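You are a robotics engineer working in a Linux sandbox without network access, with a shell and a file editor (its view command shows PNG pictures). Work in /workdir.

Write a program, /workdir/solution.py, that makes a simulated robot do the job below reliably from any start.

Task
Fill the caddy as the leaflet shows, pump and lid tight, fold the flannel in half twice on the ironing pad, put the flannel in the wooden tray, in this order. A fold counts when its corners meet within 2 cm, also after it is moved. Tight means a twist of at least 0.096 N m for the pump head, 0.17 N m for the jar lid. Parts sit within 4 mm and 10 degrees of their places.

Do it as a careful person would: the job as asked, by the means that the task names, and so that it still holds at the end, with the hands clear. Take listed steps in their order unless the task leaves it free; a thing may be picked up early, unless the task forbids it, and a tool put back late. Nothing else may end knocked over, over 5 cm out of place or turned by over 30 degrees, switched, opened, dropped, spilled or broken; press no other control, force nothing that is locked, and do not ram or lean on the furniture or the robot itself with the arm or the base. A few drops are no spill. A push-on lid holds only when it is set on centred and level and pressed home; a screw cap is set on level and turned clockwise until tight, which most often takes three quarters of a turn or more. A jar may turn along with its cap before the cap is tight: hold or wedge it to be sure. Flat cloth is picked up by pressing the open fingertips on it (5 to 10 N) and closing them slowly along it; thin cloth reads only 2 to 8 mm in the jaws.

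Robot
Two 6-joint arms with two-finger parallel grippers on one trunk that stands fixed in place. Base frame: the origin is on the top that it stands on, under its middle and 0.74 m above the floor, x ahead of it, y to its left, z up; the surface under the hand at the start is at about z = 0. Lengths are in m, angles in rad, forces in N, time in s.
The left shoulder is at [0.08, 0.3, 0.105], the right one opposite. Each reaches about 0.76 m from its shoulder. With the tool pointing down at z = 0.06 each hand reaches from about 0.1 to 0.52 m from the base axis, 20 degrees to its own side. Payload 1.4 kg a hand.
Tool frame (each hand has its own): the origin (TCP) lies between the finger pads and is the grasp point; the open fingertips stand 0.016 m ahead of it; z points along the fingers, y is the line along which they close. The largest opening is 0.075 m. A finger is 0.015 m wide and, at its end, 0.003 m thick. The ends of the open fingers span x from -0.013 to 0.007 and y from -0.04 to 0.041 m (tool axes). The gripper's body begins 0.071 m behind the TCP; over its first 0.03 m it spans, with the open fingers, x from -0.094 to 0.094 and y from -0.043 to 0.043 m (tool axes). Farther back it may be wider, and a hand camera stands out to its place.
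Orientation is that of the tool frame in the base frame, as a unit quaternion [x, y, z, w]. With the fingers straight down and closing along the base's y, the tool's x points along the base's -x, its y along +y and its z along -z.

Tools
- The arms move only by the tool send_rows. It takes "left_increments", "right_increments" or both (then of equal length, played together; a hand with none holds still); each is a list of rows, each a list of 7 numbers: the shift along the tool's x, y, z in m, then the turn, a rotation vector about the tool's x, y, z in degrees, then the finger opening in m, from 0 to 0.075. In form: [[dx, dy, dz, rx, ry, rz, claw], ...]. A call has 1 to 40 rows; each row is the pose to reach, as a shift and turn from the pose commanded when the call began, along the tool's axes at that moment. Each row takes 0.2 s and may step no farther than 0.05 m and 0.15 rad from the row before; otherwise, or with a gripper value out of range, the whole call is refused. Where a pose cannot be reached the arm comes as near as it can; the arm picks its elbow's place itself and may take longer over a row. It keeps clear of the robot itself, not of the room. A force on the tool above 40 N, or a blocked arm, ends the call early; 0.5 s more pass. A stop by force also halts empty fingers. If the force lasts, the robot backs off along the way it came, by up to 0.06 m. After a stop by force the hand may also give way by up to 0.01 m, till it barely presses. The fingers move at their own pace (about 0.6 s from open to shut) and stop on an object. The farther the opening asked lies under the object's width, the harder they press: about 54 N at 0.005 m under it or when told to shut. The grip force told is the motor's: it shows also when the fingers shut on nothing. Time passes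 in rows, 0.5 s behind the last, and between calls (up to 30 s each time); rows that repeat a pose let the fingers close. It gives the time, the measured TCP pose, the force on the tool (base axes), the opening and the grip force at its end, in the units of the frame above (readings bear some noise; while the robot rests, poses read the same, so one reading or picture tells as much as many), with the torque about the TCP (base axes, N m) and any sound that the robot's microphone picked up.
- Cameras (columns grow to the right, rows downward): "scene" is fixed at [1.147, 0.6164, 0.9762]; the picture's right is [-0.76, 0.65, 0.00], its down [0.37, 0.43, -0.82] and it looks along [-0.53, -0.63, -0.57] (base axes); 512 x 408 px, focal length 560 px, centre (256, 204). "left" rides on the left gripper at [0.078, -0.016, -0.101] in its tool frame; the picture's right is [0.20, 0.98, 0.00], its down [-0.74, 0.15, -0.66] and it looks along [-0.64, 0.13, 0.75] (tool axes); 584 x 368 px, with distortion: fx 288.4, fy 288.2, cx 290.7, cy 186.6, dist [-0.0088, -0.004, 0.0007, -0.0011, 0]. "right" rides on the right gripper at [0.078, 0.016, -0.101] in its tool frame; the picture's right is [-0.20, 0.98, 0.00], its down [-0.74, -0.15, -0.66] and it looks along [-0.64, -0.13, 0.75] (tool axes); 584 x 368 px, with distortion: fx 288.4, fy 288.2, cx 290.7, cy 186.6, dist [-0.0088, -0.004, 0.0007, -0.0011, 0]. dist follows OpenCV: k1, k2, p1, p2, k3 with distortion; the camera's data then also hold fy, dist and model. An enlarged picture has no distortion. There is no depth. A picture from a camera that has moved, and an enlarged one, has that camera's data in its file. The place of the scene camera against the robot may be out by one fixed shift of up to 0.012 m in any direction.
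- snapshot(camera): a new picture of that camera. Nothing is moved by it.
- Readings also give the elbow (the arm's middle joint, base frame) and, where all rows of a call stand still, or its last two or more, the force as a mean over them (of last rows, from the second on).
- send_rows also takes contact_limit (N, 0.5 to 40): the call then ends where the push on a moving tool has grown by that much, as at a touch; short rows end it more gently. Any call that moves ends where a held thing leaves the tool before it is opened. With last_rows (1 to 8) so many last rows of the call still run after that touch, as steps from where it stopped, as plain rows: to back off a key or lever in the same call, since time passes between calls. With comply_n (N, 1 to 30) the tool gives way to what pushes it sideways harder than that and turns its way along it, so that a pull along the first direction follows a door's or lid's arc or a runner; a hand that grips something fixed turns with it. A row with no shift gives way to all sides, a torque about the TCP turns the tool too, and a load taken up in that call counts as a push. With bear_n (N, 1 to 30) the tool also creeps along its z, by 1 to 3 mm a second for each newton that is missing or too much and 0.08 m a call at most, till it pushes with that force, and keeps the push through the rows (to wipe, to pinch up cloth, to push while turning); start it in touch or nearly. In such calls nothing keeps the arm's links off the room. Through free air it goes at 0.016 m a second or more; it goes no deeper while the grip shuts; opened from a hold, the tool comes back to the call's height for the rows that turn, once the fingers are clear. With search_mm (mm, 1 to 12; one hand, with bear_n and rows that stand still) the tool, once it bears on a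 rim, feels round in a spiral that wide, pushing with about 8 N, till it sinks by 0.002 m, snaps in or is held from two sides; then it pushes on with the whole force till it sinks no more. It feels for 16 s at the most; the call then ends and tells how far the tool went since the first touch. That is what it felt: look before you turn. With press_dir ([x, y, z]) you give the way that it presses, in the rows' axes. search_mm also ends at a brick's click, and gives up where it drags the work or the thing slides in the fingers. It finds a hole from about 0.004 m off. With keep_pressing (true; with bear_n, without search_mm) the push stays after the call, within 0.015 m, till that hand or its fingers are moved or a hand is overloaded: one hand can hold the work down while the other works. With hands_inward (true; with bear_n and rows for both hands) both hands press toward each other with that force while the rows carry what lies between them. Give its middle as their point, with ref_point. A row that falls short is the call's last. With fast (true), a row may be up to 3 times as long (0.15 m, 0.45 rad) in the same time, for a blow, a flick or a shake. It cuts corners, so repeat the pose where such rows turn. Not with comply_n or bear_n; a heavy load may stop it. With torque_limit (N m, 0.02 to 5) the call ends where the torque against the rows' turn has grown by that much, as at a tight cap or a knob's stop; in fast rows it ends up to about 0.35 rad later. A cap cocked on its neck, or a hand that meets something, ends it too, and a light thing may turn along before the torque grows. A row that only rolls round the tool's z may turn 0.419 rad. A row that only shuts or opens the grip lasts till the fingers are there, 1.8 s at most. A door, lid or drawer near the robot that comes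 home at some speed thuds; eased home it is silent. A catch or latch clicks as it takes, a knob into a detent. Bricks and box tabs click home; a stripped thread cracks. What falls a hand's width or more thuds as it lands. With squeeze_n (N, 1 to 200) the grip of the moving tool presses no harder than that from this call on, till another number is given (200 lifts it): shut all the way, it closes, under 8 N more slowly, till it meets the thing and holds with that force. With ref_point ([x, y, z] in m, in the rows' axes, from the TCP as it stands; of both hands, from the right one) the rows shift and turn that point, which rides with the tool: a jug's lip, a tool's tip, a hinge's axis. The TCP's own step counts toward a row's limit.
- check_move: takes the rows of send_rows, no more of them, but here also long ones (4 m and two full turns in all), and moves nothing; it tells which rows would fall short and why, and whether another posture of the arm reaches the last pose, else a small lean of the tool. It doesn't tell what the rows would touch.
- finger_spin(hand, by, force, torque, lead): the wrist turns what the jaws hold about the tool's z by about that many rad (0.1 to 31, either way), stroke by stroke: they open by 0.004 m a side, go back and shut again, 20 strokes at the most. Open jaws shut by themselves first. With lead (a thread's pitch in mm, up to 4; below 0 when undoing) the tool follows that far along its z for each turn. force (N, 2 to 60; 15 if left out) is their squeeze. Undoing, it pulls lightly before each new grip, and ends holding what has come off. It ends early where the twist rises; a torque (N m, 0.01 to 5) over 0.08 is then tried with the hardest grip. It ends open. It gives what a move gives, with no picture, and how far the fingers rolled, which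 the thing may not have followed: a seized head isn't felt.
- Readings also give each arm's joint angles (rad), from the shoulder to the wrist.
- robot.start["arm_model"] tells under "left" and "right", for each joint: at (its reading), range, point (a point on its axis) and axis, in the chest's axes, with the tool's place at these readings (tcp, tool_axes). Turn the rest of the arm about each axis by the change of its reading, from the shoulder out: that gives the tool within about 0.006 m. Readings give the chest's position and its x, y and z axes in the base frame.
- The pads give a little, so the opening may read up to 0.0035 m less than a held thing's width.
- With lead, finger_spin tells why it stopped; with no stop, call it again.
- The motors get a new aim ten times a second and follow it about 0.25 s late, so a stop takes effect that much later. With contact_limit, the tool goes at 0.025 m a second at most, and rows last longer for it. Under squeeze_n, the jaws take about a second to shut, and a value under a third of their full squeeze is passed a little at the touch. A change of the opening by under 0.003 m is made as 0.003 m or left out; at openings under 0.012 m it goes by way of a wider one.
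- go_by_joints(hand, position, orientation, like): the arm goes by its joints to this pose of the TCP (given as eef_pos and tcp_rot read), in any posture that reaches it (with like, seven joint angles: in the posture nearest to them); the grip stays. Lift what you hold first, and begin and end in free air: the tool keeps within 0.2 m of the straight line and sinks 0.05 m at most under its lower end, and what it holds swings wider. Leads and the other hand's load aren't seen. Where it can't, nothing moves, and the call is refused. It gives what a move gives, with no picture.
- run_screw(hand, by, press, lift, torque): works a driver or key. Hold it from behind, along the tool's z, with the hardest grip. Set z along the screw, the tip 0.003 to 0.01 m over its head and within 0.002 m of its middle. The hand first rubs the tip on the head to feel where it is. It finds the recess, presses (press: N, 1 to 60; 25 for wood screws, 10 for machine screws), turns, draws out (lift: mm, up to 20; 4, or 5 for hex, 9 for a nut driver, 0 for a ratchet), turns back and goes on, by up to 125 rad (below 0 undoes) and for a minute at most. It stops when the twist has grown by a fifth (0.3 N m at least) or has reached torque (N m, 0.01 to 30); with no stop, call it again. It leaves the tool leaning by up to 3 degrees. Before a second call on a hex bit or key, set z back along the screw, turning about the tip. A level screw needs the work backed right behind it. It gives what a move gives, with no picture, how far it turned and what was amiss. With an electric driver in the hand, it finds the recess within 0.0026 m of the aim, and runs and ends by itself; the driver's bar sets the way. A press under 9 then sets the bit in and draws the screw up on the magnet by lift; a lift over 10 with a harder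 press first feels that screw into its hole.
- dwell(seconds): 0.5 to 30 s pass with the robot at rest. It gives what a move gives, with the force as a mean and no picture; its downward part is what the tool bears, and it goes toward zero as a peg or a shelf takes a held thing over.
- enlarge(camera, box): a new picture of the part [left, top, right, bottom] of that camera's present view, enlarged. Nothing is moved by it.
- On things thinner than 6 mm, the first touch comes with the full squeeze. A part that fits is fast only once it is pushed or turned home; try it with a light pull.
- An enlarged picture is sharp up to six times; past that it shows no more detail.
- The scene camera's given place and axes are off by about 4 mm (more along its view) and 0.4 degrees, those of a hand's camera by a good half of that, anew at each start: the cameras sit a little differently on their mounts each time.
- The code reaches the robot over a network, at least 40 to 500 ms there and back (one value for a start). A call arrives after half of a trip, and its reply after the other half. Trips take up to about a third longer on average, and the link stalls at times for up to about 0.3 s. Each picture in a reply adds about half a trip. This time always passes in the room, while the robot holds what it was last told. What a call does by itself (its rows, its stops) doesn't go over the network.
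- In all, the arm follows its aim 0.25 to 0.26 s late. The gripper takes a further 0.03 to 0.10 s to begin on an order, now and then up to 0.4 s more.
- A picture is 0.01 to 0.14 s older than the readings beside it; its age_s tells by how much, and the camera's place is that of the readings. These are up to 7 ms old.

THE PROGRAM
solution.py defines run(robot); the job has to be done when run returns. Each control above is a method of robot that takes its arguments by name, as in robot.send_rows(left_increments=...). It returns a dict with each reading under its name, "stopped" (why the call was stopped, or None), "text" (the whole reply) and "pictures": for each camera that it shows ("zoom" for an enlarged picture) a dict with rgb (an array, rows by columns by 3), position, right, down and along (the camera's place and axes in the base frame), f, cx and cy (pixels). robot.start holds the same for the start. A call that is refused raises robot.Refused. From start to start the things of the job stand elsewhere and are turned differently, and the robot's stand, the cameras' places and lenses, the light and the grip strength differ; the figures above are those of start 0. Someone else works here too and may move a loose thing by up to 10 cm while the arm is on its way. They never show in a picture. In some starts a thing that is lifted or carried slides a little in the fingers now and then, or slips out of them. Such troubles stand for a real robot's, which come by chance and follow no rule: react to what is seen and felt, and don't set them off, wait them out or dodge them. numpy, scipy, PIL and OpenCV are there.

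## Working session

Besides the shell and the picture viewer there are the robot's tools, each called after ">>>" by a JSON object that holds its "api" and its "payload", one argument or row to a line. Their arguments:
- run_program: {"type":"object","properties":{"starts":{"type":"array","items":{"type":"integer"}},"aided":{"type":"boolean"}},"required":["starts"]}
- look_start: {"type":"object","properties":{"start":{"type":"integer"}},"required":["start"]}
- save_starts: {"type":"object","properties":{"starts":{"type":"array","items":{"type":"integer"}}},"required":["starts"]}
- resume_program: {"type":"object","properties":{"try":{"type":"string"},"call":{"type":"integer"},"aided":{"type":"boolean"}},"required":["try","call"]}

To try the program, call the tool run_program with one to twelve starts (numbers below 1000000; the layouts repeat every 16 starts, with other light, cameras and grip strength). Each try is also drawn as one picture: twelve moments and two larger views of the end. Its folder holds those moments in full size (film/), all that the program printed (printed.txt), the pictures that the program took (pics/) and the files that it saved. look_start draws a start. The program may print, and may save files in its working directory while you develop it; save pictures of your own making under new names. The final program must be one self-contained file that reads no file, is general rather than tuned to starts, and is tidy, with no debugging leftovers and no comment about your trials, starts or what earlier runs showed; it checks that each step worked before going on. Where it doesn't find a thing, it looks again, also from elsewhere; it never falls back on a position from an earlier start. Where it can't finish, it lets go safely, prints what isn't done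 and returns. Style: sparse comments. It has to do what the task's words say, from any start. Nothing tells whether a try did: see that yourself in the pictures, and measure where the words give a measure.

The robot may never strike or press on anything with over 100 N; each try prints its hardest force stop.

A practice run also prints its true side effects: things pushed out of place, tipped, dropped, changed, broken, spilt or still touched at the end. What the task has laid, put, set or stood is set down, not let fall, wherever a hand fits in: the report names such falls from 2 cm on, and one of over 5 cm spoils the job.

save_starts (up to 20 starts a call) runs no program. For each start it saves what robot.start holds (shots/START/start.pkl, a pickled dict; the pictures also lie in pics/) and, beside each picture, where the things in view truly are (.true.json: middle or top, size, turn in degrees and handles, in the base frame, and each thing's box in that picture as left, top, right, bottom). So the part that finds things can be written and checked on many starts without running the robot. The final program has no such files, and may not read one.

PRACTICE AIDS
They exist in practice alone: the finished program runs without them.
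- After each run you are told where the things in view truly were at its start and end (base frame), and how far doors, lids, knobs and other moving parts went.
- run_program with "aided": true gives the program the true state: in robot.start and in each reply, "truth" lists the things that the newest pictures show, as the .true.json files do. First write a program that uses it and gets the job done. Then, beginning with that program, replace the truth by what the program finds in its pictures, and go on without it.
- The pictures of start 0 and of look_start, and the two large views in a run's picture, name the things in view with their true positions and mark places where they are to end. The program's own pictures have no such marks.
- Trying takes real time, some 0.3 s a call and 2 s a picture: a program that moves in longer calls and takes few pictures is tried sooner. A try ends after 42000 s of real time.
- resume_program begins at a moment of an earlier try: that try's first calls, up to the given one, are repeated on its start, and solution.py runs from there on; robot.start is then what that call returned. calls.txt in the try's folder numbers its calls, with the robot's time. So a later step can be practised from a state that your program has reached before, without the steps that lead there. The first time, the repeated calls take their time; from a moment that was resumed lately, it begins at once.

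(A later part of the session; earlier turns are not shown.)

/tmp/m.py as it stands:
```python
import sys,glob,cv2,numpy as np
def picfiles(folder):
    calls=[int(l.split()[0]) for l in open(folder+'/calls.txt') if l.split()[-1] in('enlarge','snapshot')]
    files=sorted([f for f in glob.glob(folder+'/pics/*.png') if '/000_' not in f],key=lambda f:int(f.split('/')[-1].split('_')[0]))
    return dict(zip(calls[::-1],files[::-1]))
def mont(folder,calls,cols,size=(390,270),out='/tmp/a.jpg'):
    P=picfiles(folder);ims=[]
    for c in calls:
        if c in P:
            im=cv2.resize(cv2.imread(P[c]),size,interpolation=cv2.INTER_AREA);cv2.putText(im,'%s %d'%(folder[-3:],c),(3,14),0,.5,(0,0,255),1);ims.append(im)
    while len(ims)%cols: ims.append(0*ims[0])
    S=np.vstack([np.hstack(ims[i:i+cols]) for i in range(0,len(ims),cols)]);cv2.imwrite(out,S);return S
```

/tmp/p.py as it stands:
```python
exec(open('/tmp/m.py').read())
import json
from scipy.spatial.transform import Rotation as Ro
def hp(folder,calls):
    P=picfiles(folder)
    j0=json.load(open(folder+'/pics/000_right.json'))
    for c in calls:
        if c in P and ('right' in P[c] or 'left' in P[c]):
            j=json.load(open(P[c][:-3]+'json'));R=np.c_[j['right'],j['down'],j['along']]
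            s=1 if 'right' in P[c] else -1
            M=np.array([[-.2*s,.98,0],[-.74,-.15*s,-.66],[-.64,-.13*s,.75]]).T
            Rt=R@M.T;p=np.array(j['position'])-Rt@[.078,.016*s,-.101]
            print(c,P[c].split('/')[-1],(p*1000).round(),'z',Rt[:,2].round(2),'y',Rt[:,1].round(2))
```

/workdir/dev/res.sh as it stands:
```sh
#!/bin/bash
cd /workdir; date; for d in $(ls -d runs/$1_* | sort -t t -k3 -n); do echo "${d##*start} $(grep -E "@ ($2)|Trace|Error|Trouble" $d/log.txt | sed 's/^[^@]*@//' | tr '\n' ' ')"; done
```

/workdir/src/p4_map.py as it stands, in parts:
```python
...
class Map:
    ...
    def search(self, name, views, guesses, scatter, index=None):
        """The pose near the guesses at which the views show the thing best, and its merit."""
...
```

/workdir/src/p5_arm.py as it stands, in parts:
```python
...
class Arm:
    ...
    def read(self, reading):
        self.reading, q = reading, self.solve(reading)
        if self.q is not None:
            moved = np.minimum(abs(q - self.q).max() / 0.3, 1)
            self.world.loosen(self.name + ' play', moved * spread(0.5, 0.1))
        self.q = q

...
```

View /tmp/a.jpg

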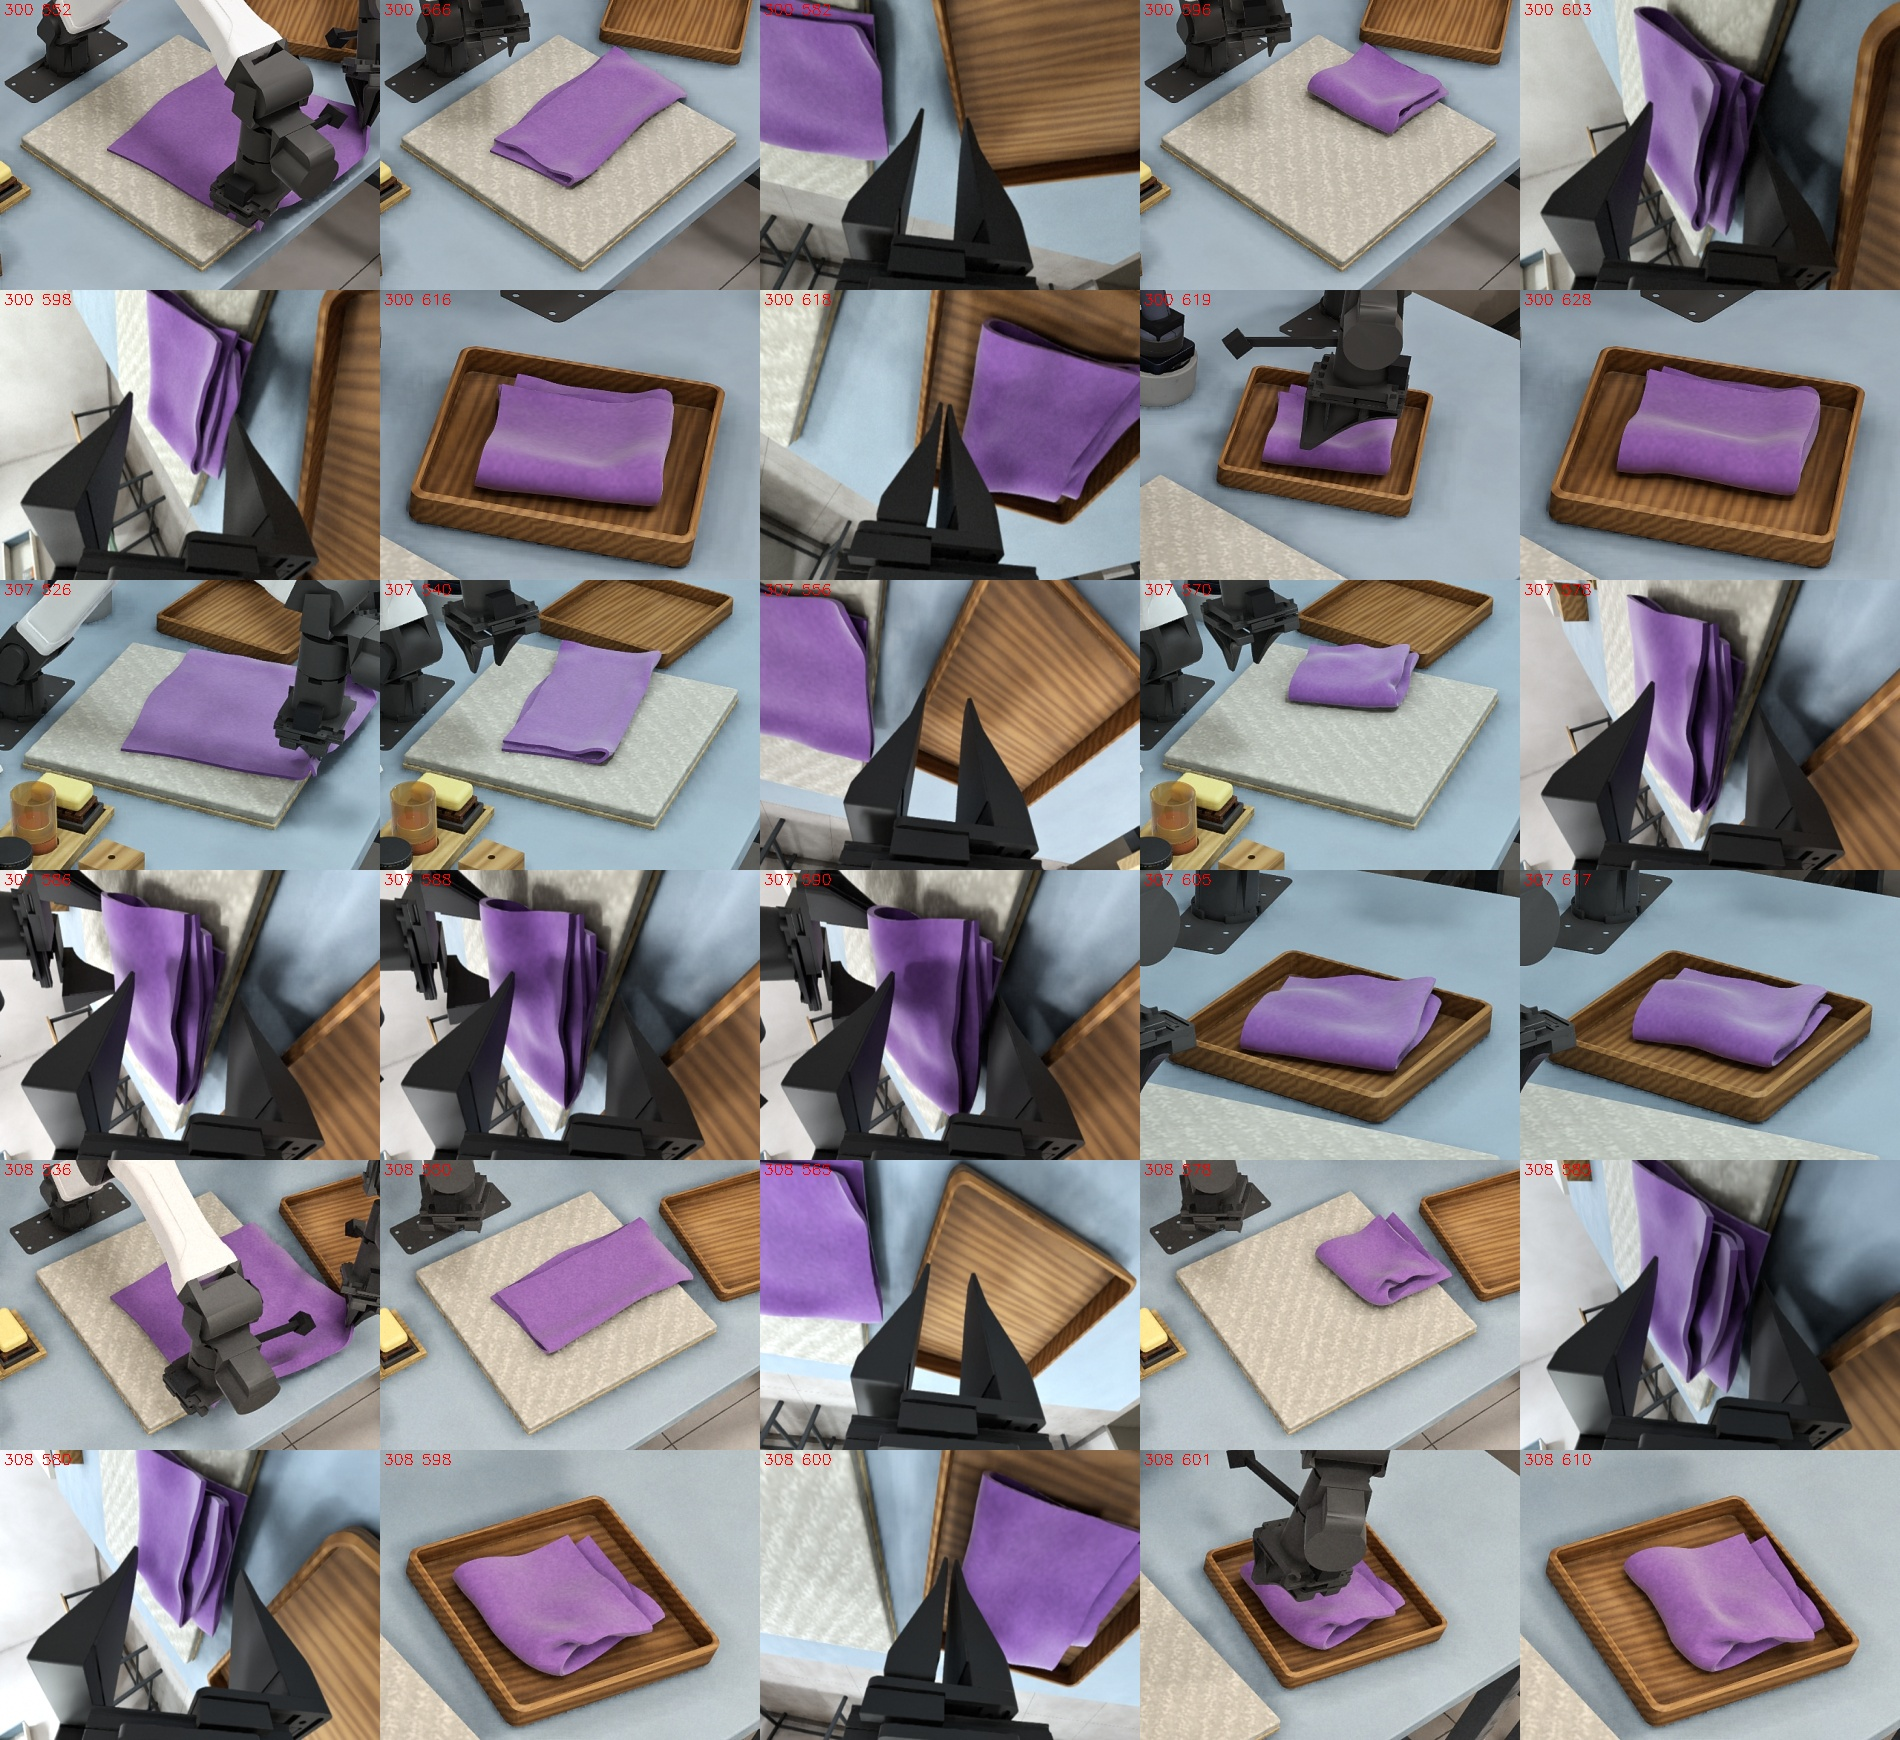

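```bash
cd /workdir; cat > /tmp/k2.py <<'E'
import numpy as np
def tab(D):
    A=[]
    for k,(c,m,y) in D.items():
        y=np.radians(y);B=np.array([[np.sin(y),-np.cos(y)],[np.cos(y),np.sin(y)]]);P=(np.array(c)-m)@B.T;P=P[[2,1,0,3]]
        A.append((P[1:]-P[0]).ravel());print(k,P[0].round(),A[-1].round(),round(np.linalg.norm(P[:,None]-P,axis=-1).max()))
    A=np.array(A);print('mean',A.mean(0).round(1),'sd',A.std(0).round(1))
D52={300:([[127,88],[130,105],[124,94],[135,79]],(226,45),119),301:([[332,221],[337,218],[330,212],[331,209]],(335,104),59),302:([[258,213],[266,211],[262,212],[255,207]],(281,101),71),
304:([[191,168],[190,168],[180,135],[192,161]],(232,62),82),305:([[187,137],[189,137],[199,136],[191,124]],(229,37),89),306:([[192,162],[195,162],[195,155],[200,160]],(230,54),79),307:([[195,149],[202,162],[213,166],[197,152]],(255,64),81),
308:([[339,178],[337,175],[336,179],[326,161]],(363,72),78),309:([[266,191],[269,193],[265,194],[261,181]],(295,86),77),310:([[210,151],[215,156],[215,153],[219,141]],(303,91),118)}
D51={176:([[208,174],[207,165],[206,164],[203,165]],(231,61),82),184:([[342,166],[346,153],[343,152],[337,158]],(367,56),73),185:([[117,124],[122,130],[115,126],[115,114]],(189,45),94),202:([[274,124],[285,132],[275,122],[287,122]],(339,37),94),
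205:([[335,201],[338,199],[330,198],[333,189]],(328,91),60),209:([[176,128],[182,128],[176,125],[183,118]],(230,28),89),211:([[217,171],[215,172],[210,166],[219,163]],(255,65),81),178:([[207,158],[204,160],[200,155],[212,156]],(230,53),79),
180:([[342,177],[330,180],[325,175],[339,171]],(363,72),78),181:([[272,191],[265,192],[261,189],[269,183]],(295,84),77),182:([[222,158],[222,162],[218,161],[229,152]],(302,93),118),183:([[251,129],[252,130],[250,126],[251,125]],(347,73),123)}
if __name__=='__main__': tab(D52);tab(D51)
E
python /tmp/k2.py; python -c "
exec(open('/tmp/p.py').read())
import numpy as np
A=[mont('runs/052_start%d'%s,c,5,(380,290)) for s,c in ((311,[548,550,552,553,555]),(311,[558,584,587,593,609]),(304,[652,666,681,693,702]),(304,[695,715,717,718,727]))]
cv2.imwrite('/tmp/a.jpg',np.vstack(A));hp('runs/052_start311',range(540,620))"
```

```text
300 [-65.  92.] [ 11.   7.  -0.  -7.   2. -18.] 26
301 [-60.  90.] [ 3.  9. -3.  9.  2. -2.] 12
302 [-54.  99.] [ 4.  0. -4. -0. -5. -7.] 12
304 [-62.  65.] [ 5. 34.  6. 34.  8. 27.] 35
305 [-32.  98.] [-10.   1. -12.   1.  -8. -12.] 14
306 [-54.  92.] [-1.  7. -4.  6.  4.  6.] 8
307 [-57.  94.] [-10.  -6. -15. -20. -14. -16.] 25
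308 [-49.  99.] [  2.  -4.   3.  -0.  -6. -20.] 21
309 [-54.  98.] [  4.  -0.   2.  -3.  -1. -14.] 14
310 [-49.  96.] [  1.   3.  -5.   1.  -2. -12.] 16
mean [ 0.9  5.1 -3.3  2.1 -1.9 -6.8] sd [ 6.2 10.6  6.2 13.   6.1 13.6]
176 [-39.  99.] [ 1.  1.  1. 10. -3.  1.] 10
184 [-51.  85.] [ 3.  2. -5. 13. -7.  4.] 14
185 [-68.  86.] [  7.   4.   2.  -2.  -1. -12.] 17
202 [-58.  89.] [11.  9. -1.  2. 12. -1.] 14
205 [-52.  94.] [ 6.  5.  3.  5.  7. -6.] 12
209 [-56.  96.] [ 6.  3. -0.  3.  7. -7.] 12
211 [-60.  93.] [ 4.  7.  6.  6.  9. -2.] 10
178 [-49.  94.] [ 3.  6.  6.  4. 12.  3.] 12
180 [-59.  93.] [ 4.  6. 16.  5. 15. -1.] 17
181 [-57.  95.] [ 3.  4. 10.  4.  9. -4.] 11
182 [-42.  99.] [  4.  -1.   2.  -5.   5. -13.] 14
183 [-52.  97.] [ 4.  2.  2.  2.  0. -1.] 5
mean [ 4.6  3.9  3.6  4.1  5.4 -3.3] sd [2.5 2.7 5.3 4.5 6.5 5.2]
540 592_right.png [ 225. -587.   77.] z [ 0.07 -0.11 -0.99] y [0.87 0.49 0.01]
544 596_right.png [ 226. -587.  120.] z [ 0.07 -0.11 -0.99] y [0.87 0.49 0.01]
547 599_right.png [ 202. -338.  145.] z [ 0.22 -0.04 -0.97] y [0.64 0.76 0.11]
552 604_right.png [ 264. -304.  103.] z [ 0.66  0.05 -0.75] y [0.75 0.05 0.66]
555 607_right.png [ 201. -335.  142.] z [ 0.22 -0.03 -0.97] y [0.64 0.76 0.12]
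559 611_right.png [ 201. -335.  142.] z [ 0.22 -0.03 -0.97] y [0.64 0.76 0.12]
563 615_right.png [ 201. -335.  142.] z [ 0.22 -0.03 -0.97] y [0.64 0.76 0.12]
567 619_right.png [ 201. -335.  143.] z [ 0.22 -0.03 -0.97] y [0.64 0.76 0.12]
571 623_right.png [ 201. -335.  143.] z [ 0.22 -0.03 -0.97] y [0.64 0.76 0.12]
575 627_right.png [ 201. -335.  143.] z [ 0.22 -0.03 -0.97] y [0.64 0.76 0.12]
579 631_right.png [ 201. -335.  143.] z [ 0.22 -0.03 -0.97] y [0.64 0.76 0.12]
584 636_right.png [ 260. -305.  101.] z [ 0.65  0.05 -0.75] y [0.75 0.05 0.65]
587 639_right.png [ 432. -357.   83.] z [-0.02  0.04 -1.  ] y [ 1.    0.03 -0.02]
590 642_left.png [245. -90.  93.] z [ 0.47 -0.43 -0.77] y [ 0.59 -0.49  0.64]
593 645_left.png [ 402. -135.   90.] z [ 0.29 -0.38 -0.88] y [ 0.63  0.76 -0.12]
```

View /tmp/a.jpg

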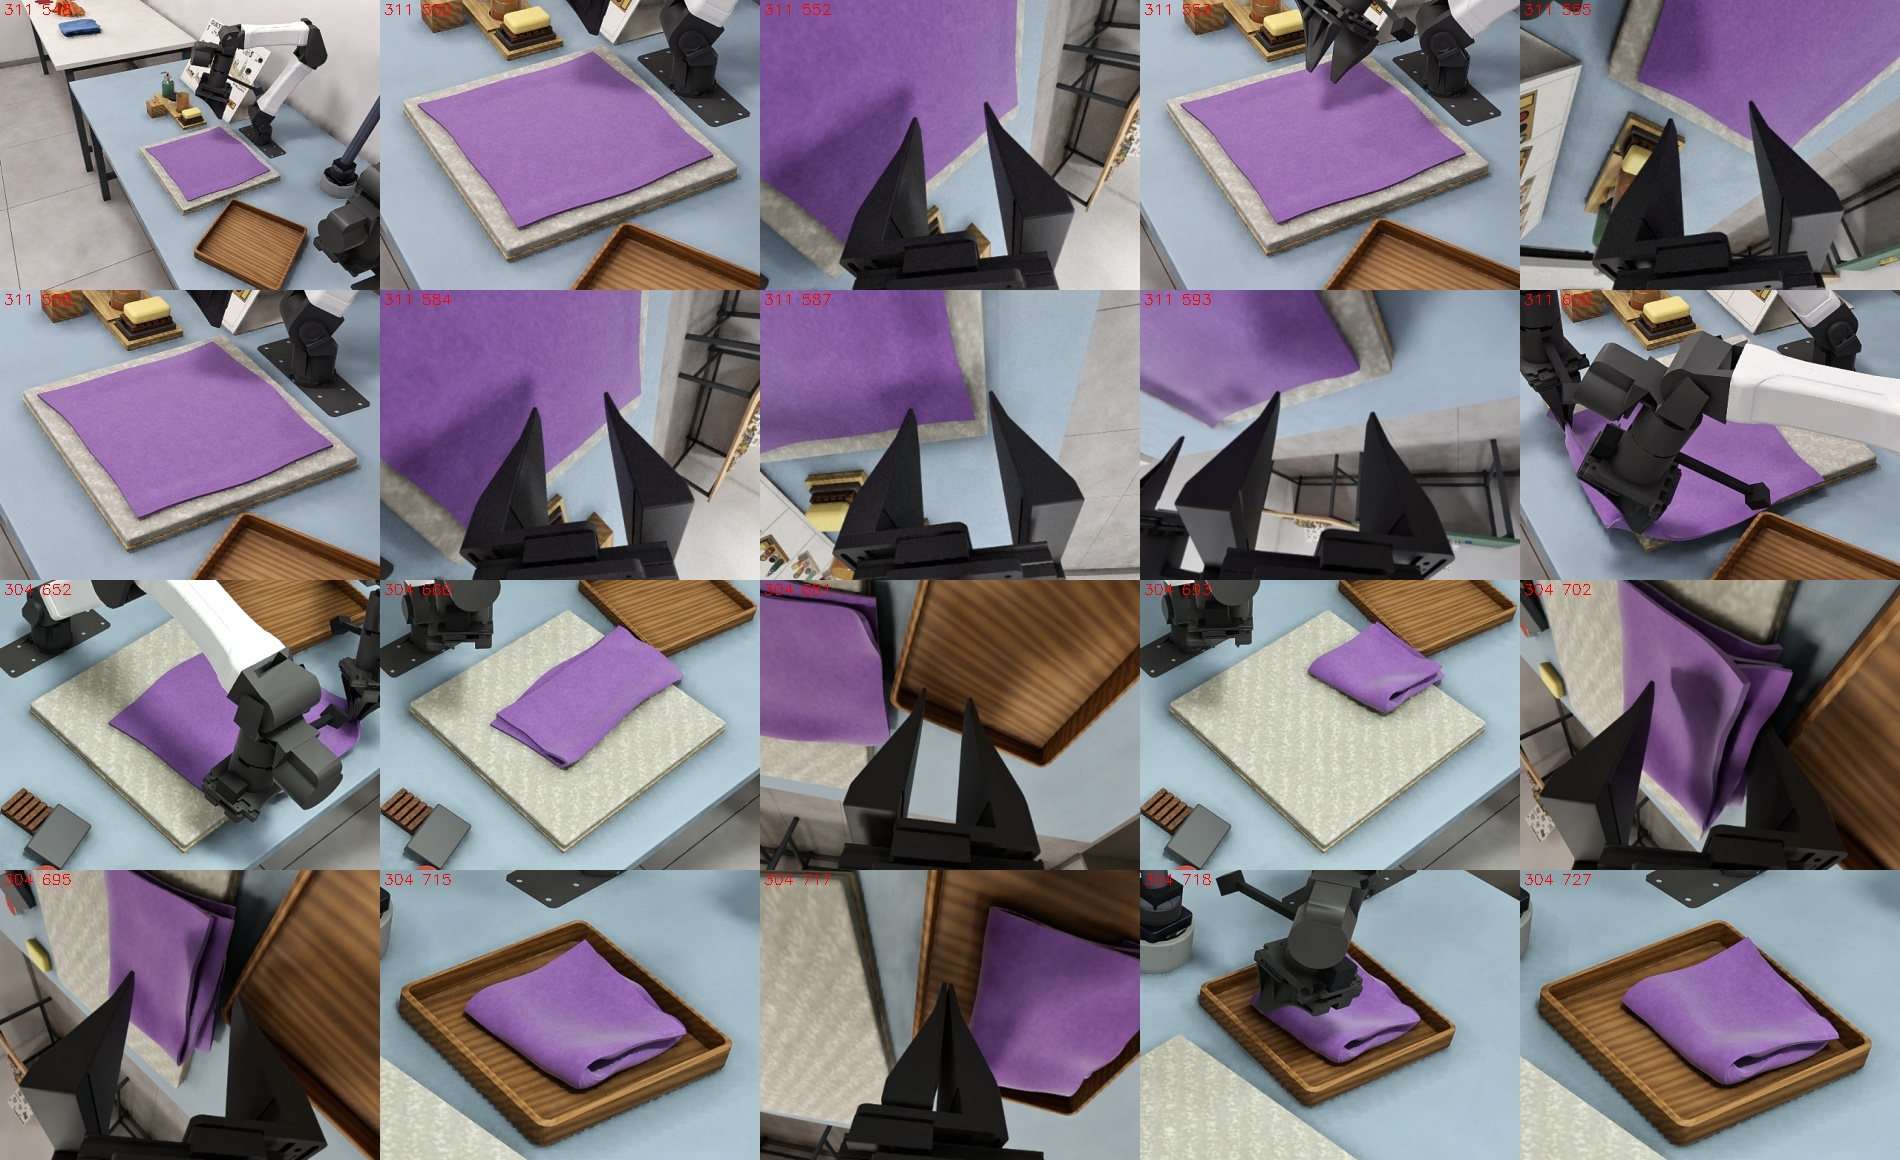

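```bash
cd /workdir; for r in 03{5,6,7,8,9} 04{0,1,2,3,4,5,6,7,9} 050 051; do n=$(ls -d runs/${r}_* 2>/dev/null| wc -l); echo $r n=$n F1=$(grep -l "@ F1" runs/${r}_*/log.txt 2>/dev/null | wc -l) T=$(grep -l "@ T shad" runs/${r}_*/log.txt 2>/dev/null| wc -l); done; cat dev/shim.py | head -80; cat dev/xe.py | head -80; sed -n 1,60p dev/sim.py
```

```text
035 n=2 F1=0 T=0
036 n=10 F1=0 T=0
037 n=3 F1=0 T=0
038 n=8 F1=0 T=0
039 n=12 F1=0 T=0
040 n=12 F1=11 T=0
041 n=12 F1=12 T=0
042 n=12 F1=7 T=6
043 n=12 F1=12 T=0
044 n=12 F1=0 T=11
045 n=12 F1=12 T=12
046 n=12 F1=12 T=0
047 n=12 F1=12 T=0
049 n=3 F1=3 T=0
050 n=12 F1=12 T=0
051 n=12 F1=12 T=0

# ======== dev shim
import os, sys, time, pickle, traceback
LOG=open('log.txt','w');STATE=dict(calls=0,truth={},t=0,pic=0)
def log(*a):
    print('[%d %.0f]'%(STATE['calls'],STATE['t']),*a,file=LOG,flush=True)
class Cap_(BaseException): pass
class Spy:
    def __init__(s,robot): s.r=robot;s.start=robot.start;s.Refused=robot.Refused;s.note(robot.start)
    def note(s,r):
        if r.get('truth'):
            for t in r['truth']: STATE['truth'][t['name']]=t
        STATE['t']=r.get('time',STATE['t'])
    def __getattr__(s,n):
        f=getattr(s.r,n)
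        def g(**k):
            if STATE['t']>STATE.get('cap',2300): raise Cap_('cap')
            r=f(**k);STATE['calls']+=1;s.note(r)
            for c,p in (r.get('pictures') or {}).items(): p['file']=os.path.abspath('pics/%03d_%s.png'%(STATE['calls'],c));p['call']=STATE['calls']
            if n not in('snapshot','enlarge'):
                hs=[h for h in('left','right') if h+'_increments' in k] or [k.get('hand','right')]
                rows=k.get(hs[0]+'_increments',[])
                extra=[l for l in r['text'].split('\n') if not l.startswith(('left_','right_','time','chest','right joints allow','left joints allow'))]
                log('  ',n,len(rows),{a:(np.round(b,2).tolist() if isinstance(b,list) else b) for a,b in k.items() if 'incr' not in a},
                    *['%s p%s F%s M%s w%.1f g%.0f'%(h[0],(np.array(r[h+'_eef_pos'])*1000).round(1),np.array(r[h+'_wrist_force']),np.array(r[h+'_torque']),r[h+'_gripper_width']*1000,r[h+'_gripper_force']) for h in hs],r['stopped'] or '',' | '.join(extra)[:400])
            return r
        return g
def errors(w):
    out=[]
    for t in STATE['truth'].values():
        n=NAMES.get(t['name'],'pump' if t['name']=='pump head' else None)
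        if n in w.things and n not in('leaflet','pad','tray'):
            h={'pump':0}.get(n,t['size'][2]/2);c=carry(w[n],h*Z[None])[0];e=(c-t['centre'])*1000
            if n=='pump': e[2]=(w[n][2,3]+0.040-t['foot_top_z'][1])*1000;e[:2]=0
            if norm(e)>2.5: out.append('%s%s'%(n,e.round(0).astype(int)))
    return ' '.join(out)
_vinit=View.__init__
def vinit(s,p,c): _vinit(s,p,c);s.picture=p
View.__init__=vinit
def ckpt(eyes,tag=''):
    pickle.dump(dict(state_of(eyes),whole=eyes.whole.picture,S=STATE),open('ckpt%d.pkl'%STATE['calls'],'wb'));log('CKPT',STATE['calls'],tag)
def resume(robot,path):
    d=pickle.load(open(path,'rb'));STATE.update(d['S'])
    return rebuild(d,robot,d['whole'])
def tr(*names):
    return ' '.join('%s%s y%.0f t%.0f'%(n.split()[-1],(np.array(t['centre'])*1000).round().astype(int),t['yaw'],t['tilt']) for n,t in STATE['truth'].items() if any(k in n for k in names))
_look=Eyes.look
def look(self,views,pushed=None):
    pickle.dump(dict(touched=pushed,state=state_of(self),truth=STATE['truth'],views=[(v.camera,{k:x for k,x in v.picture.items() if k!='rgb'}) for v in views]),open('look%03d.pkl'%(STATE['pic']+1),'wb'))
    t0=time.process_time();m=_look(self,views,pushed);w=self.world
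    held=[a.held for a in w.arms.values() if a.held]
    STATE['pic']+=1
    log('look#%d'%STATE['pic'],'cpu %.1f'%(time.process_time()-t0),'MOVED %s'%list(m) if m else '',' || '.join(' '.join('%s%.0f'%(n[:3],10*a.mean()) for n,a in v.match.items()) for v in views),'ERR',errors(w))
    cv2.imwrite('look%03d.jpg'%STATE['pic'],sheet([draw(w,v,1.3) for v in views[:2]],2),[cv2.IMWRITE_JPEG_QUALITY,85])
    return m
Eyes.look=look
def traced(cls,*names):
    for n in names:
        def mk(n,f):
            def g(self,*a,**k):
                t0=time.process_time();log('>',n,*[x for x in a if isinstance(x,(str,float,int))]);r=f(self,*a,**k)
                show=lambda x:('Grip(m%.1f pitch%.0f yaw%.0f side%d way%s)'%(x.merit*1000,x.pitch/DEG,np.degrees(np.arctan2(-x.tool[0,1],x.tool[1,1])),x.side,x.way.round(1)) if isinstance(x,Grip) else ' '.join(map(show,x)) if isinstance(x,tuple) else str(place_of(x)) if isinstance(x,np.ndarray) and x.shape==(4,4) else str(x))
                log('<',n,show(r),'cpu %.1f'%(time.process_time()-t0))
                if n in('survey','install','bring'): ckpt(self.eyes,n)
                return r
            return g
        if hasattr(cls,n): setattr(cls,n,mk(n,getattr(cls,n)))
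traced(Caddy,'survey','plan','grasp','sweep','bring','release','install')

_run=run
def run(robot):
    try: globals().get('experiment',_run)(Spy(robot))
    except (Exception,Cap_):
        log(traceback.format_exc());print(traceback.format_exc()[-90:])
SHOTS=[]
def I(x): return str((np.array(x)*1000).round().astype(int).tolist()).replace(' ','')
def variant():
    if not STATE['truth']: return -1
    C=np.array([[324,-249],[297,-300],[319,-263],[293,-262],[310,-254],[309,-246],[305,-259],[294,-261],[331,-259],[312,-304],[322,-287],[331,-239],[309,-305],[327,-246],[329,-242],[299,-311]])
    return int(norm(C-np.array(STATE['truth']['flannel']['centre'][:2])*1000,axis=1).argmin())
def keep(rgb,tag):
    im=cv2.resize(rgb[:,:,::-1],(358,286),interpolation=cv2.INTER_AREA);cv2.putText(im,tag,(3,14),0,0.5,(0,0,255),1);SHOTS.append(im)
    cv2.imwrite('shots.jpg',sheet(SHOTS,4))
def tcorners(): return np.array(STATE['truth']['flannel']['own_corners']) if 'flannel' in STATE['truth'] else np.zeros((4,3))
def cshot(F,tag,view=None):
    view=view or F.eyes.around(F.world['pad'],.17,.1);keep(view.rgb,tag);c=tcorners();B=np.array(F.axes);log('#',tag,I(c))
    pickle.dump(dict(state=state_of(F.eyes),picture=view.picture,corners=c,tag=tag),open('shot%03d.pkl'%STATE['calls'],'wb'))
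    if tag=='first_fold': log('@ F1',I([B@(c[3]-c[0]),B@(c[2]-c[1])]))
    if tag in('second_fold','to_tray','square'): log('@',tag[:3].upper(),I([B@(c[i]-c.mean(0))*[1,-1] for i in(2,1,0,3)]),'**%.0f**'%(1000*norm(c[:,None,:2]-c[:,:2],axis=-1).max()))
_outline=Flannel.outline
def outline(self,*names):
    _z=self.eyes.zoom;got=[];self.eyes.zoom=lambda p:got.append(_z(p)) or got[0]
    try: return _outline(self,*names)
    finally:
        del self.eyes.zoom
        if len(names)==1: cshot(self,STATE.pop('stage','held'),got[0]);ckpt(self.eyes)
Flannel.outline=outline
def staged(n):
    f=getattr(Flannel,n)
    def g(self,*a):
        log('>',n,*[I(x) for x in a[1:]]);f(self,*a);STATE['stage']=n
    setattr(Flannel,n,g)
for n in('first_fold','second_fold','to_tray','square'): staged(n)
_pinch=Flannel.pinch
def pinch(self,arm,T,*a):
    _pinch(self,arm,T,*a);log('@ nip',arm.name[0],I(np.array(self.axes)@(arm.tip-tips(T))),'w%.1f'%(arm.width*1000))
Flannel.pinch=pinch
_corner=Outline.corner
def corner(self,guess,inward,*a):
    r=_corner(self,guess,inward,*a);log('corner',I(r),'from guess',I(np.array(inward)@(r-guess)));return r
Outline.corner=corner
_letgo=Flannel.let_go
def let_go(self,arms,*a):
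    if STATE.get('more'): cshot(self,'laid')
    _letgo(arms,*a)
Flannel.let_go=let_go
_ti0=Trouble.__init__
def ti0(s,m): log('@ !!',m);_ti0(s,m)
Trouble.__init__=ti0
"kinematic dry run: perfect arms, no pictures"
exec(open('/workdir/dev/t6.py').read().split("if __name__")[0])
def why(a,tt,wd):
    g=a.clearance(tt,wd,dict(pad=1,flannel=1,tray=.004));T=tt[g.argmin()];q=a.joints(T)[0];fr=a.true_frames(q);o=[b for b in a.world.arms.values() if b is not a][0]
    parts={'hand':carry(T,a.body_skin)};parts.update({'link%d'%i:carry(fr[j],p) for i,(j,p) in enumerate(LINK_SKINS)})
    r=[(convex(pc)(P).min(),n,'piece%d'%k) for n,P in parts.items() for k,pc in enumerate(o.pieces())]+[(np.hypot(P[:,0],P[:,1]).min()-.025,n,'post') for n,P in parts.items()]
    b=min(r);return '%.0f %s %s'%(b[0]*1000,*b[1:]),(a.joints(tt)[0][a.joints(tt)[1].argmin()]/DEG).round()
class Dry:
    def __init__(s,w): s.w=w;s.n=0
    def send_rows(s,**k):
        r=dict(stopped=None,text='')
        for n,a in s.w.arms.items():
            T=a.command;wd=a.width
            if n+'_increments' in k:
                rows=np.array(k[n+'_increments'],float);json.dumps(k);P=small(rows[:,:6]*([1]*3+[DEG]*3));D=between(np.vstack([np.eye(4)[None],P[:-1]]),P)
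                assert len(rows)<=40 and norm(D[:,:3],axis=1).max()<.05 and norm(D[:,3:],axis=1).max()<.15,(norm(D[:,:3],axis=1).max(),norm(D[:,3:],axis=1).max())
                Ts=a.command@P;T=Ts[-1];wd=max(rows[-1,6],.008);s.n+=len(rows)*.2+.7
                q=a.solve(Ts);tt=a.tool(q);room=a.joints(tt)[1].min();gap=a.clearance(tt,wd,dict(pad=1,flannel=1,tray=.004)).min()
                if room<.1 or gap<.012 and s.where=="tray" or gap<.002: print('   ',n,s.where,'room %.2f gap %.0f'%(room,gap*1000),place_of(T),why(a,tt,wd))
            r.update({n+'_gripper_width':wd,n+'_tcp_rot':Rotation.from_matrix(T[:3,:3]).as_quat(),n+'_eef_pos':T[:3,3]})
        return r
class NoOutline:
    _p=Arm.pressing;Arm.pressing=lambda s,path,point,f:NoOutline._p(s,path,point,0*f)
    def corner(s,g,*a): return at_height(g,0)
for st in eval(sys.argv[1]+','):
    w,E,R,L=truemap(st);rb=Dry(w);R.robot=L.robot=rb;t0=time.time()
    f=[t for t in json.load(open(f'shots/{st}/pics/000_scene.true.json'))['things'] if t['name']=='flannel'][0];c=np.array(f['own_corners']);d=c[0]-c[3]+c[1]-c[2]
    w.set('flannel',shift(c.mean(0)*[1,1,0])@turn(Z,np.arctan2(d[1],d[0]))@shift(-CORNERS.mean(0)*MM),ON_TABLE)
    if 'tray' not in w.things: w.set('tray',shift([.3,.1,0]),ON_TABLE)
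    for n,p in PARTS.items(): w.set(n,seat_of(n),ON_TABLE,p.base)
    w.aim=lambda v:0;Outline=lambda v:NoOutline();F=Flannel(w,E,R,L);F.look=lambda a:None;F.drift=lambda *a:None;E.look=lambda *a:[];E.hand=E.around=lambda *a:0;F.close_up=lambda *a:NoOutline();F.outline=lambda *a:NoOutline();m=place_of(w['flannel'])
    print(st)
    rb.where='clear';F.stand_clear();rb.where='f1';F.first_fold();rb.where='clear';F.stand_clear();u,v=F.axes;m=m+.038*v
    rb.where='f2';F.second_fold(NoOutline(),m,np.array([.145,.29]));rb.where='clear';F.stand_clear()
    rb.where='tray';NoOutline.extent=lambda s,*a:[m+.068*v,0,[.145,.145]];NoOutline.beyond=lambda *a:-.006*(a[-1]==.07);F.to_tray(NoOutline());F.stand_clear();rb.where='sq';F.square();F.stand_clear();print('   sim %.0f s, cpu %.0f'%(rb.n,time.time()-t0),flush=True)
```

>>> {"api": "save_starts", "payload": {
  "starts": [303,311,304,300,307]
}}

```text
shots/303: start.pkl, pics/000_scene.true.json, pics/000_right.true.json, pics/000_left.true.json
shots/311: start.pkl, pics/000_scene.true.json, pics/000_right.true.json, pics/000_left.true.json
shots/304: start.pkl, pics/000_scene.true.json, pics/000_right.true.json, pics/000_left.true.json
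shots/300: start.pkl, pics/000_scene.true.json, pics/000_right.true.json, pics/000_left.true.json
shots/307: start.pkl, pics/000_scene.true.json, pics/000_right.true.json, pics/000_left.true.json
```

```bash
cd /workdir; python - <<'E'
import numpy as np,re,glob,json
for r in('040','041','042','043','045','046','047','050','051'):
    F=[];S=[]
    for f in sorted(glob.glob('runs/%s_*/log.txt'%r)):
        t=open(f).read();m=re.search(r'@ F1 (\S+)',t);s=re.search(r'@ SEC (\S+)',t)
        if m:F.append(np.ravel(json.loads(m[1])))
        if s:x=np.array(json.loads(s[1]))*[1,-1];S.append((x[1:]-x[0]).ravel())
    F=np.array(F);S=np.array(S);mad=lambda A:(1.48*np.median(abs(A-np.median(A,0)),0)).round(1)
    print(r,'F1',np.median(F,0),F.std(0).round(1),mad(F),'SEC',np.median(S,0) if len(S) else'',mad(S) if len(S) else '')
E
dev/res.sh 045 'F1|SEC'; cat dev/devutil.py | head -70
```

```text
040 F1 [  7. -16.  -9.  -1.] [4.5 2.  4.7 3. ] [4.4 3.  7.4 3. ] SEC [ 7.  3.  4.  6. 12. -6.] [4.4 3.  3.  7.4 4.4 8.9]
041 F1 [  6.  -11.5  -8.    2.5] [3.8 2.  4.5 3. ] [3.7 2.2 4.4 2.2] SEC [ 5.5  0.5  1.   3.5  4.5 -9. ] [5.2 0.7 4.4 5.9 5.9 3. ]
042 F1 [ 10. -15.  -5.   2.] [2.5 2.6 7.6 2.7] [1.5 4.4 7.4 4.4] SEC [ 4.  1.  0.  8.  8. -5.] [ 4.4  1.5  1.5  5.9  5.9 14.8]
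043 F1 [  5.  -13.5  -7.    1.5] [3.4 3.1 6.8 3.1] [3.  2.2 4.4 4.4] SEC [ 5.   1.   0.   3.   5.  -7.5] [3.7 4.4 3.7 4.4 5.2 4.4]
045 F1 [  8.5 -15.   -6.5  -0.5] [ 6.9  2.7 11.4  3.7] [6.7 1.5 5.2 3. ] SEC [ 5.5  1.5  2.   6.   9.  -4. ] [ 6.7  3.7  5.9 11.1  6.7 12.6]
046 F1 [  8. -15. -12.   3.] [2.9 2.2 2.4 1.8] [4.4 2.2 2.2 1.5] SEC  
047 F1 [  5.  -14.  -11.    4.5] [7.4 3.2 2.9 4.5] [2.2 3.  2.2 5.2] SEC [ 9.  -0.5  2.   0.5  3.  -8.5] [3.  2.2 3.7 7.4 3.7 3. ]
050 F1 [  7.  -14.   -8.    1.5] [5.5 3.  2.2 3.2] [3.  1.5 1.5 3.7] SEC [ 6.   0.5  2.   1.5  6.5 -9.5] [2.2 2.2 4.4 7.4 3.7 4.4]
051 F1 [  6.  -14.5  -8.5   0.5] [3.5 3.6 1.9 4. ] [2.2 3.7 0.7 2.2] SEC [ 5.5  0.   2.5  1.5  6.5 -7.5] [2.2 3.  5.9 8.1 4.4 3.7]
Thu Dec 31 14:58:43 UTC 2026
132  F1 [[4,-14],[-10,0]]  SEC [[-6,0],[0,0],[2,-6],[3,7]] **13** 
133  F1 [[7,-16],[-15,-2]]  SEC [[-6,2],[4,1],[1,-7],[1,5]] **12** 
134  F1 [[5,-14],[-9,4]]  SEC [[-5,0],[1,1],[0,-6],[4,6]] **13** 
135  F1 [[2,-14],[-42,4]]  SEC [[-11,5],[28,4],[-8,-9],[-10,-1]] **39** 
136  F1 [[4,-13],[-4,2]]  SEC [[0,-3],[1,-3],[1,-2],[-3,9]] **14** 
137  F1 [[10,-16],[-1,-4]]  SEC [[-4,7],[-4,2],[-1,-9],[8,1]] **16** 
138  F1 [[13,-16],[-5,-1]]  SEC [[-4,0],[1,-5],[-6,0],[8,5]] **14** 
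139  F1 [[10,-15],[6,-2]]  SEC [[3,6],[-2,2],[-6,-8],[6,1]] **17** 
140  F1 [[20,-22],[-17,0]]  SEC [[-8,4],[6,-3],[-10,2],[11,-4]] **22** 
141  F1 [[11,-15],[-6,-6]]  SEC [[-2,-3],[4,-5],[-6,0],[5,7]] **13** 
142  F1 [[-7,-12],[-3,8]]  SEC [[-23,-55],[-30,-24],[-37,-28],[90,106]] **196** 
143  F1 [[17,-20],[-7,-2]]  SEC [[-6,14],[-3,6],[-2,-11],[12,-10]] **30** 
import pickle,time,glob
np.set_printoptions(precision=4,suppress=True,linewidth=200)
NAMES={'dispenser bottle':'bottle','hand cream jar':'jar','tealight holder':'holder','red tealight':'tealight','amber glass shade':'shade','soap dish':'dish','slatted soap rest':'rest','honey soap':'soap','jar lid':'lid','bamboo caddy':'caddy','pump block':'block','ironing pad':'pad','wooden tray':'tray','caddy leaflet':'leaflet'}
def truth_poses(things):
    P={}
    for t in things:
        n=NAMES.get(t['name'])
        if n:
            c=t.get('centre',t.get('top'));P[n]=shift([c[0],c[1],0])@turn(Z,np.radians(t['yaw']-(90 if n in('caddy','leaflet') else 0)))
        if n=='block': P['pump']=shift([c[0],c[1],0.054])@turn(Z,np.radians(t['yaw']-90))
    return P
def draw(w,view,sc=1.5,mask=True):
    im=cv2.resize(view.rgb[:,:,::-1],None,fx=sc,fy=sc,interpolation=cv2.INTER_CUBIC)
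    im=(255*(im/255.)**0.8).astype(np.uint8)
    if mask:
        cs=cv2.findContours(view.mask.astype(np.uint8),cv2.RETR_LIST,cv2.CHAIN_APPROX_NONE)[0]
        cv2.drawContours(im,[((c+0.5)*sc).astype(np.int32) for c in cs],-1,(255,255,0),1)
    if not hasattr(view,'seen'): view.seen=w.in_sight(view)
    for name,shape,index,T,J in w.models(view):
        uv=view.project(carry(T,shape.outline(place_of(inv(T)@view.T),index)))
        m=getattr(view,'match',{}).get(name);m=np.ones(len(uv)) if m is None or len(m)!=len(uv) else m
        for u,k in zip(uv,m): cv2.circle(im,tuple((((u+0.5)*sc-0.5)*8).round().astype(int)),7,(0,255,0) if k>0.5 else (255,0,255),-1,cv2.LINE_AA,3)
    return im
def sheet(ims,cols):
    h=max(i.shape[0] for i in ims);w=max(i.shape[1] for i in ims);rows=-(-len(ims)//cols)
    S=np.zeros((rows*h,cols*w,3),np.uint8)
    for k,i in enumerate(ims): S[k//cols*h:k//cols*h+i.shape[0],k%cols*w:k%cols*w+i.shape[1]]=i
    return S
class Fake:
    def __init__(s,start): s.start=start

def state_of(eyes):
    w=eyes.world
    return dict(world={k:v for k,v in vars(w).items() if k!='arms'},eyes={k:v for k,v in vars(eyes).items() if k not in('robot','world','whole')},
        arms={n:{k:({a:b for a,b in v.items() if a!='pictures'} if k=='reply' else v) for k,v in vars(a).items() if k not in('robot','world','body_skin')} for n,a in w.arms.items()})
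def rebuild(d,robot=None,whole=None):
    w=Map();vars(w).update(d['world'])
    e=Eyes.__new__(Eyes);vars(e).update(d['eyes'],robot=robot,world=w,whole=whole and View(whole,'scene'))
    for n,v in d['arms'].items():
        a=Arm.__new__(Arm);vars(a).update(v,robot=robot,world=w,body_skin=np.vstack([skin(p,14) for p in hand_pieces(1 if n=='right' else -1)]));w.arms[n]=a
    return w,e,w.arms['right'],w.arms['left']
def load_look(folder,k):
    d=pickle.load(open('%s/look%03d.pkl'%(folder,k),'rb'));w,e,R,L=rebuild(d['state'])
    vs=[]
    for c,p in d['views']:
        calls=[int(l.split()[0]) for l in open(folder+'/calls.txt') if l.split()[-1] in('enlarge','snapshot')]
        files=sorted([f for f in glob.glob(folder+'/pics/*.png') if '/000_' not in f],key=lambda f:int(f.split('/')[-1].split('_')[0]))
        fs=[files[calls.index(p['call'])-len(calls)]] if 'call' in p else [folder+'/pics/000_%s.png'%c.split()[0]]
        p['rgb']=cv2.imread(fs[0])[:,:,::-1];vs.append(View(p,c))
    return w,e,R,L,vs,d['truth']
```

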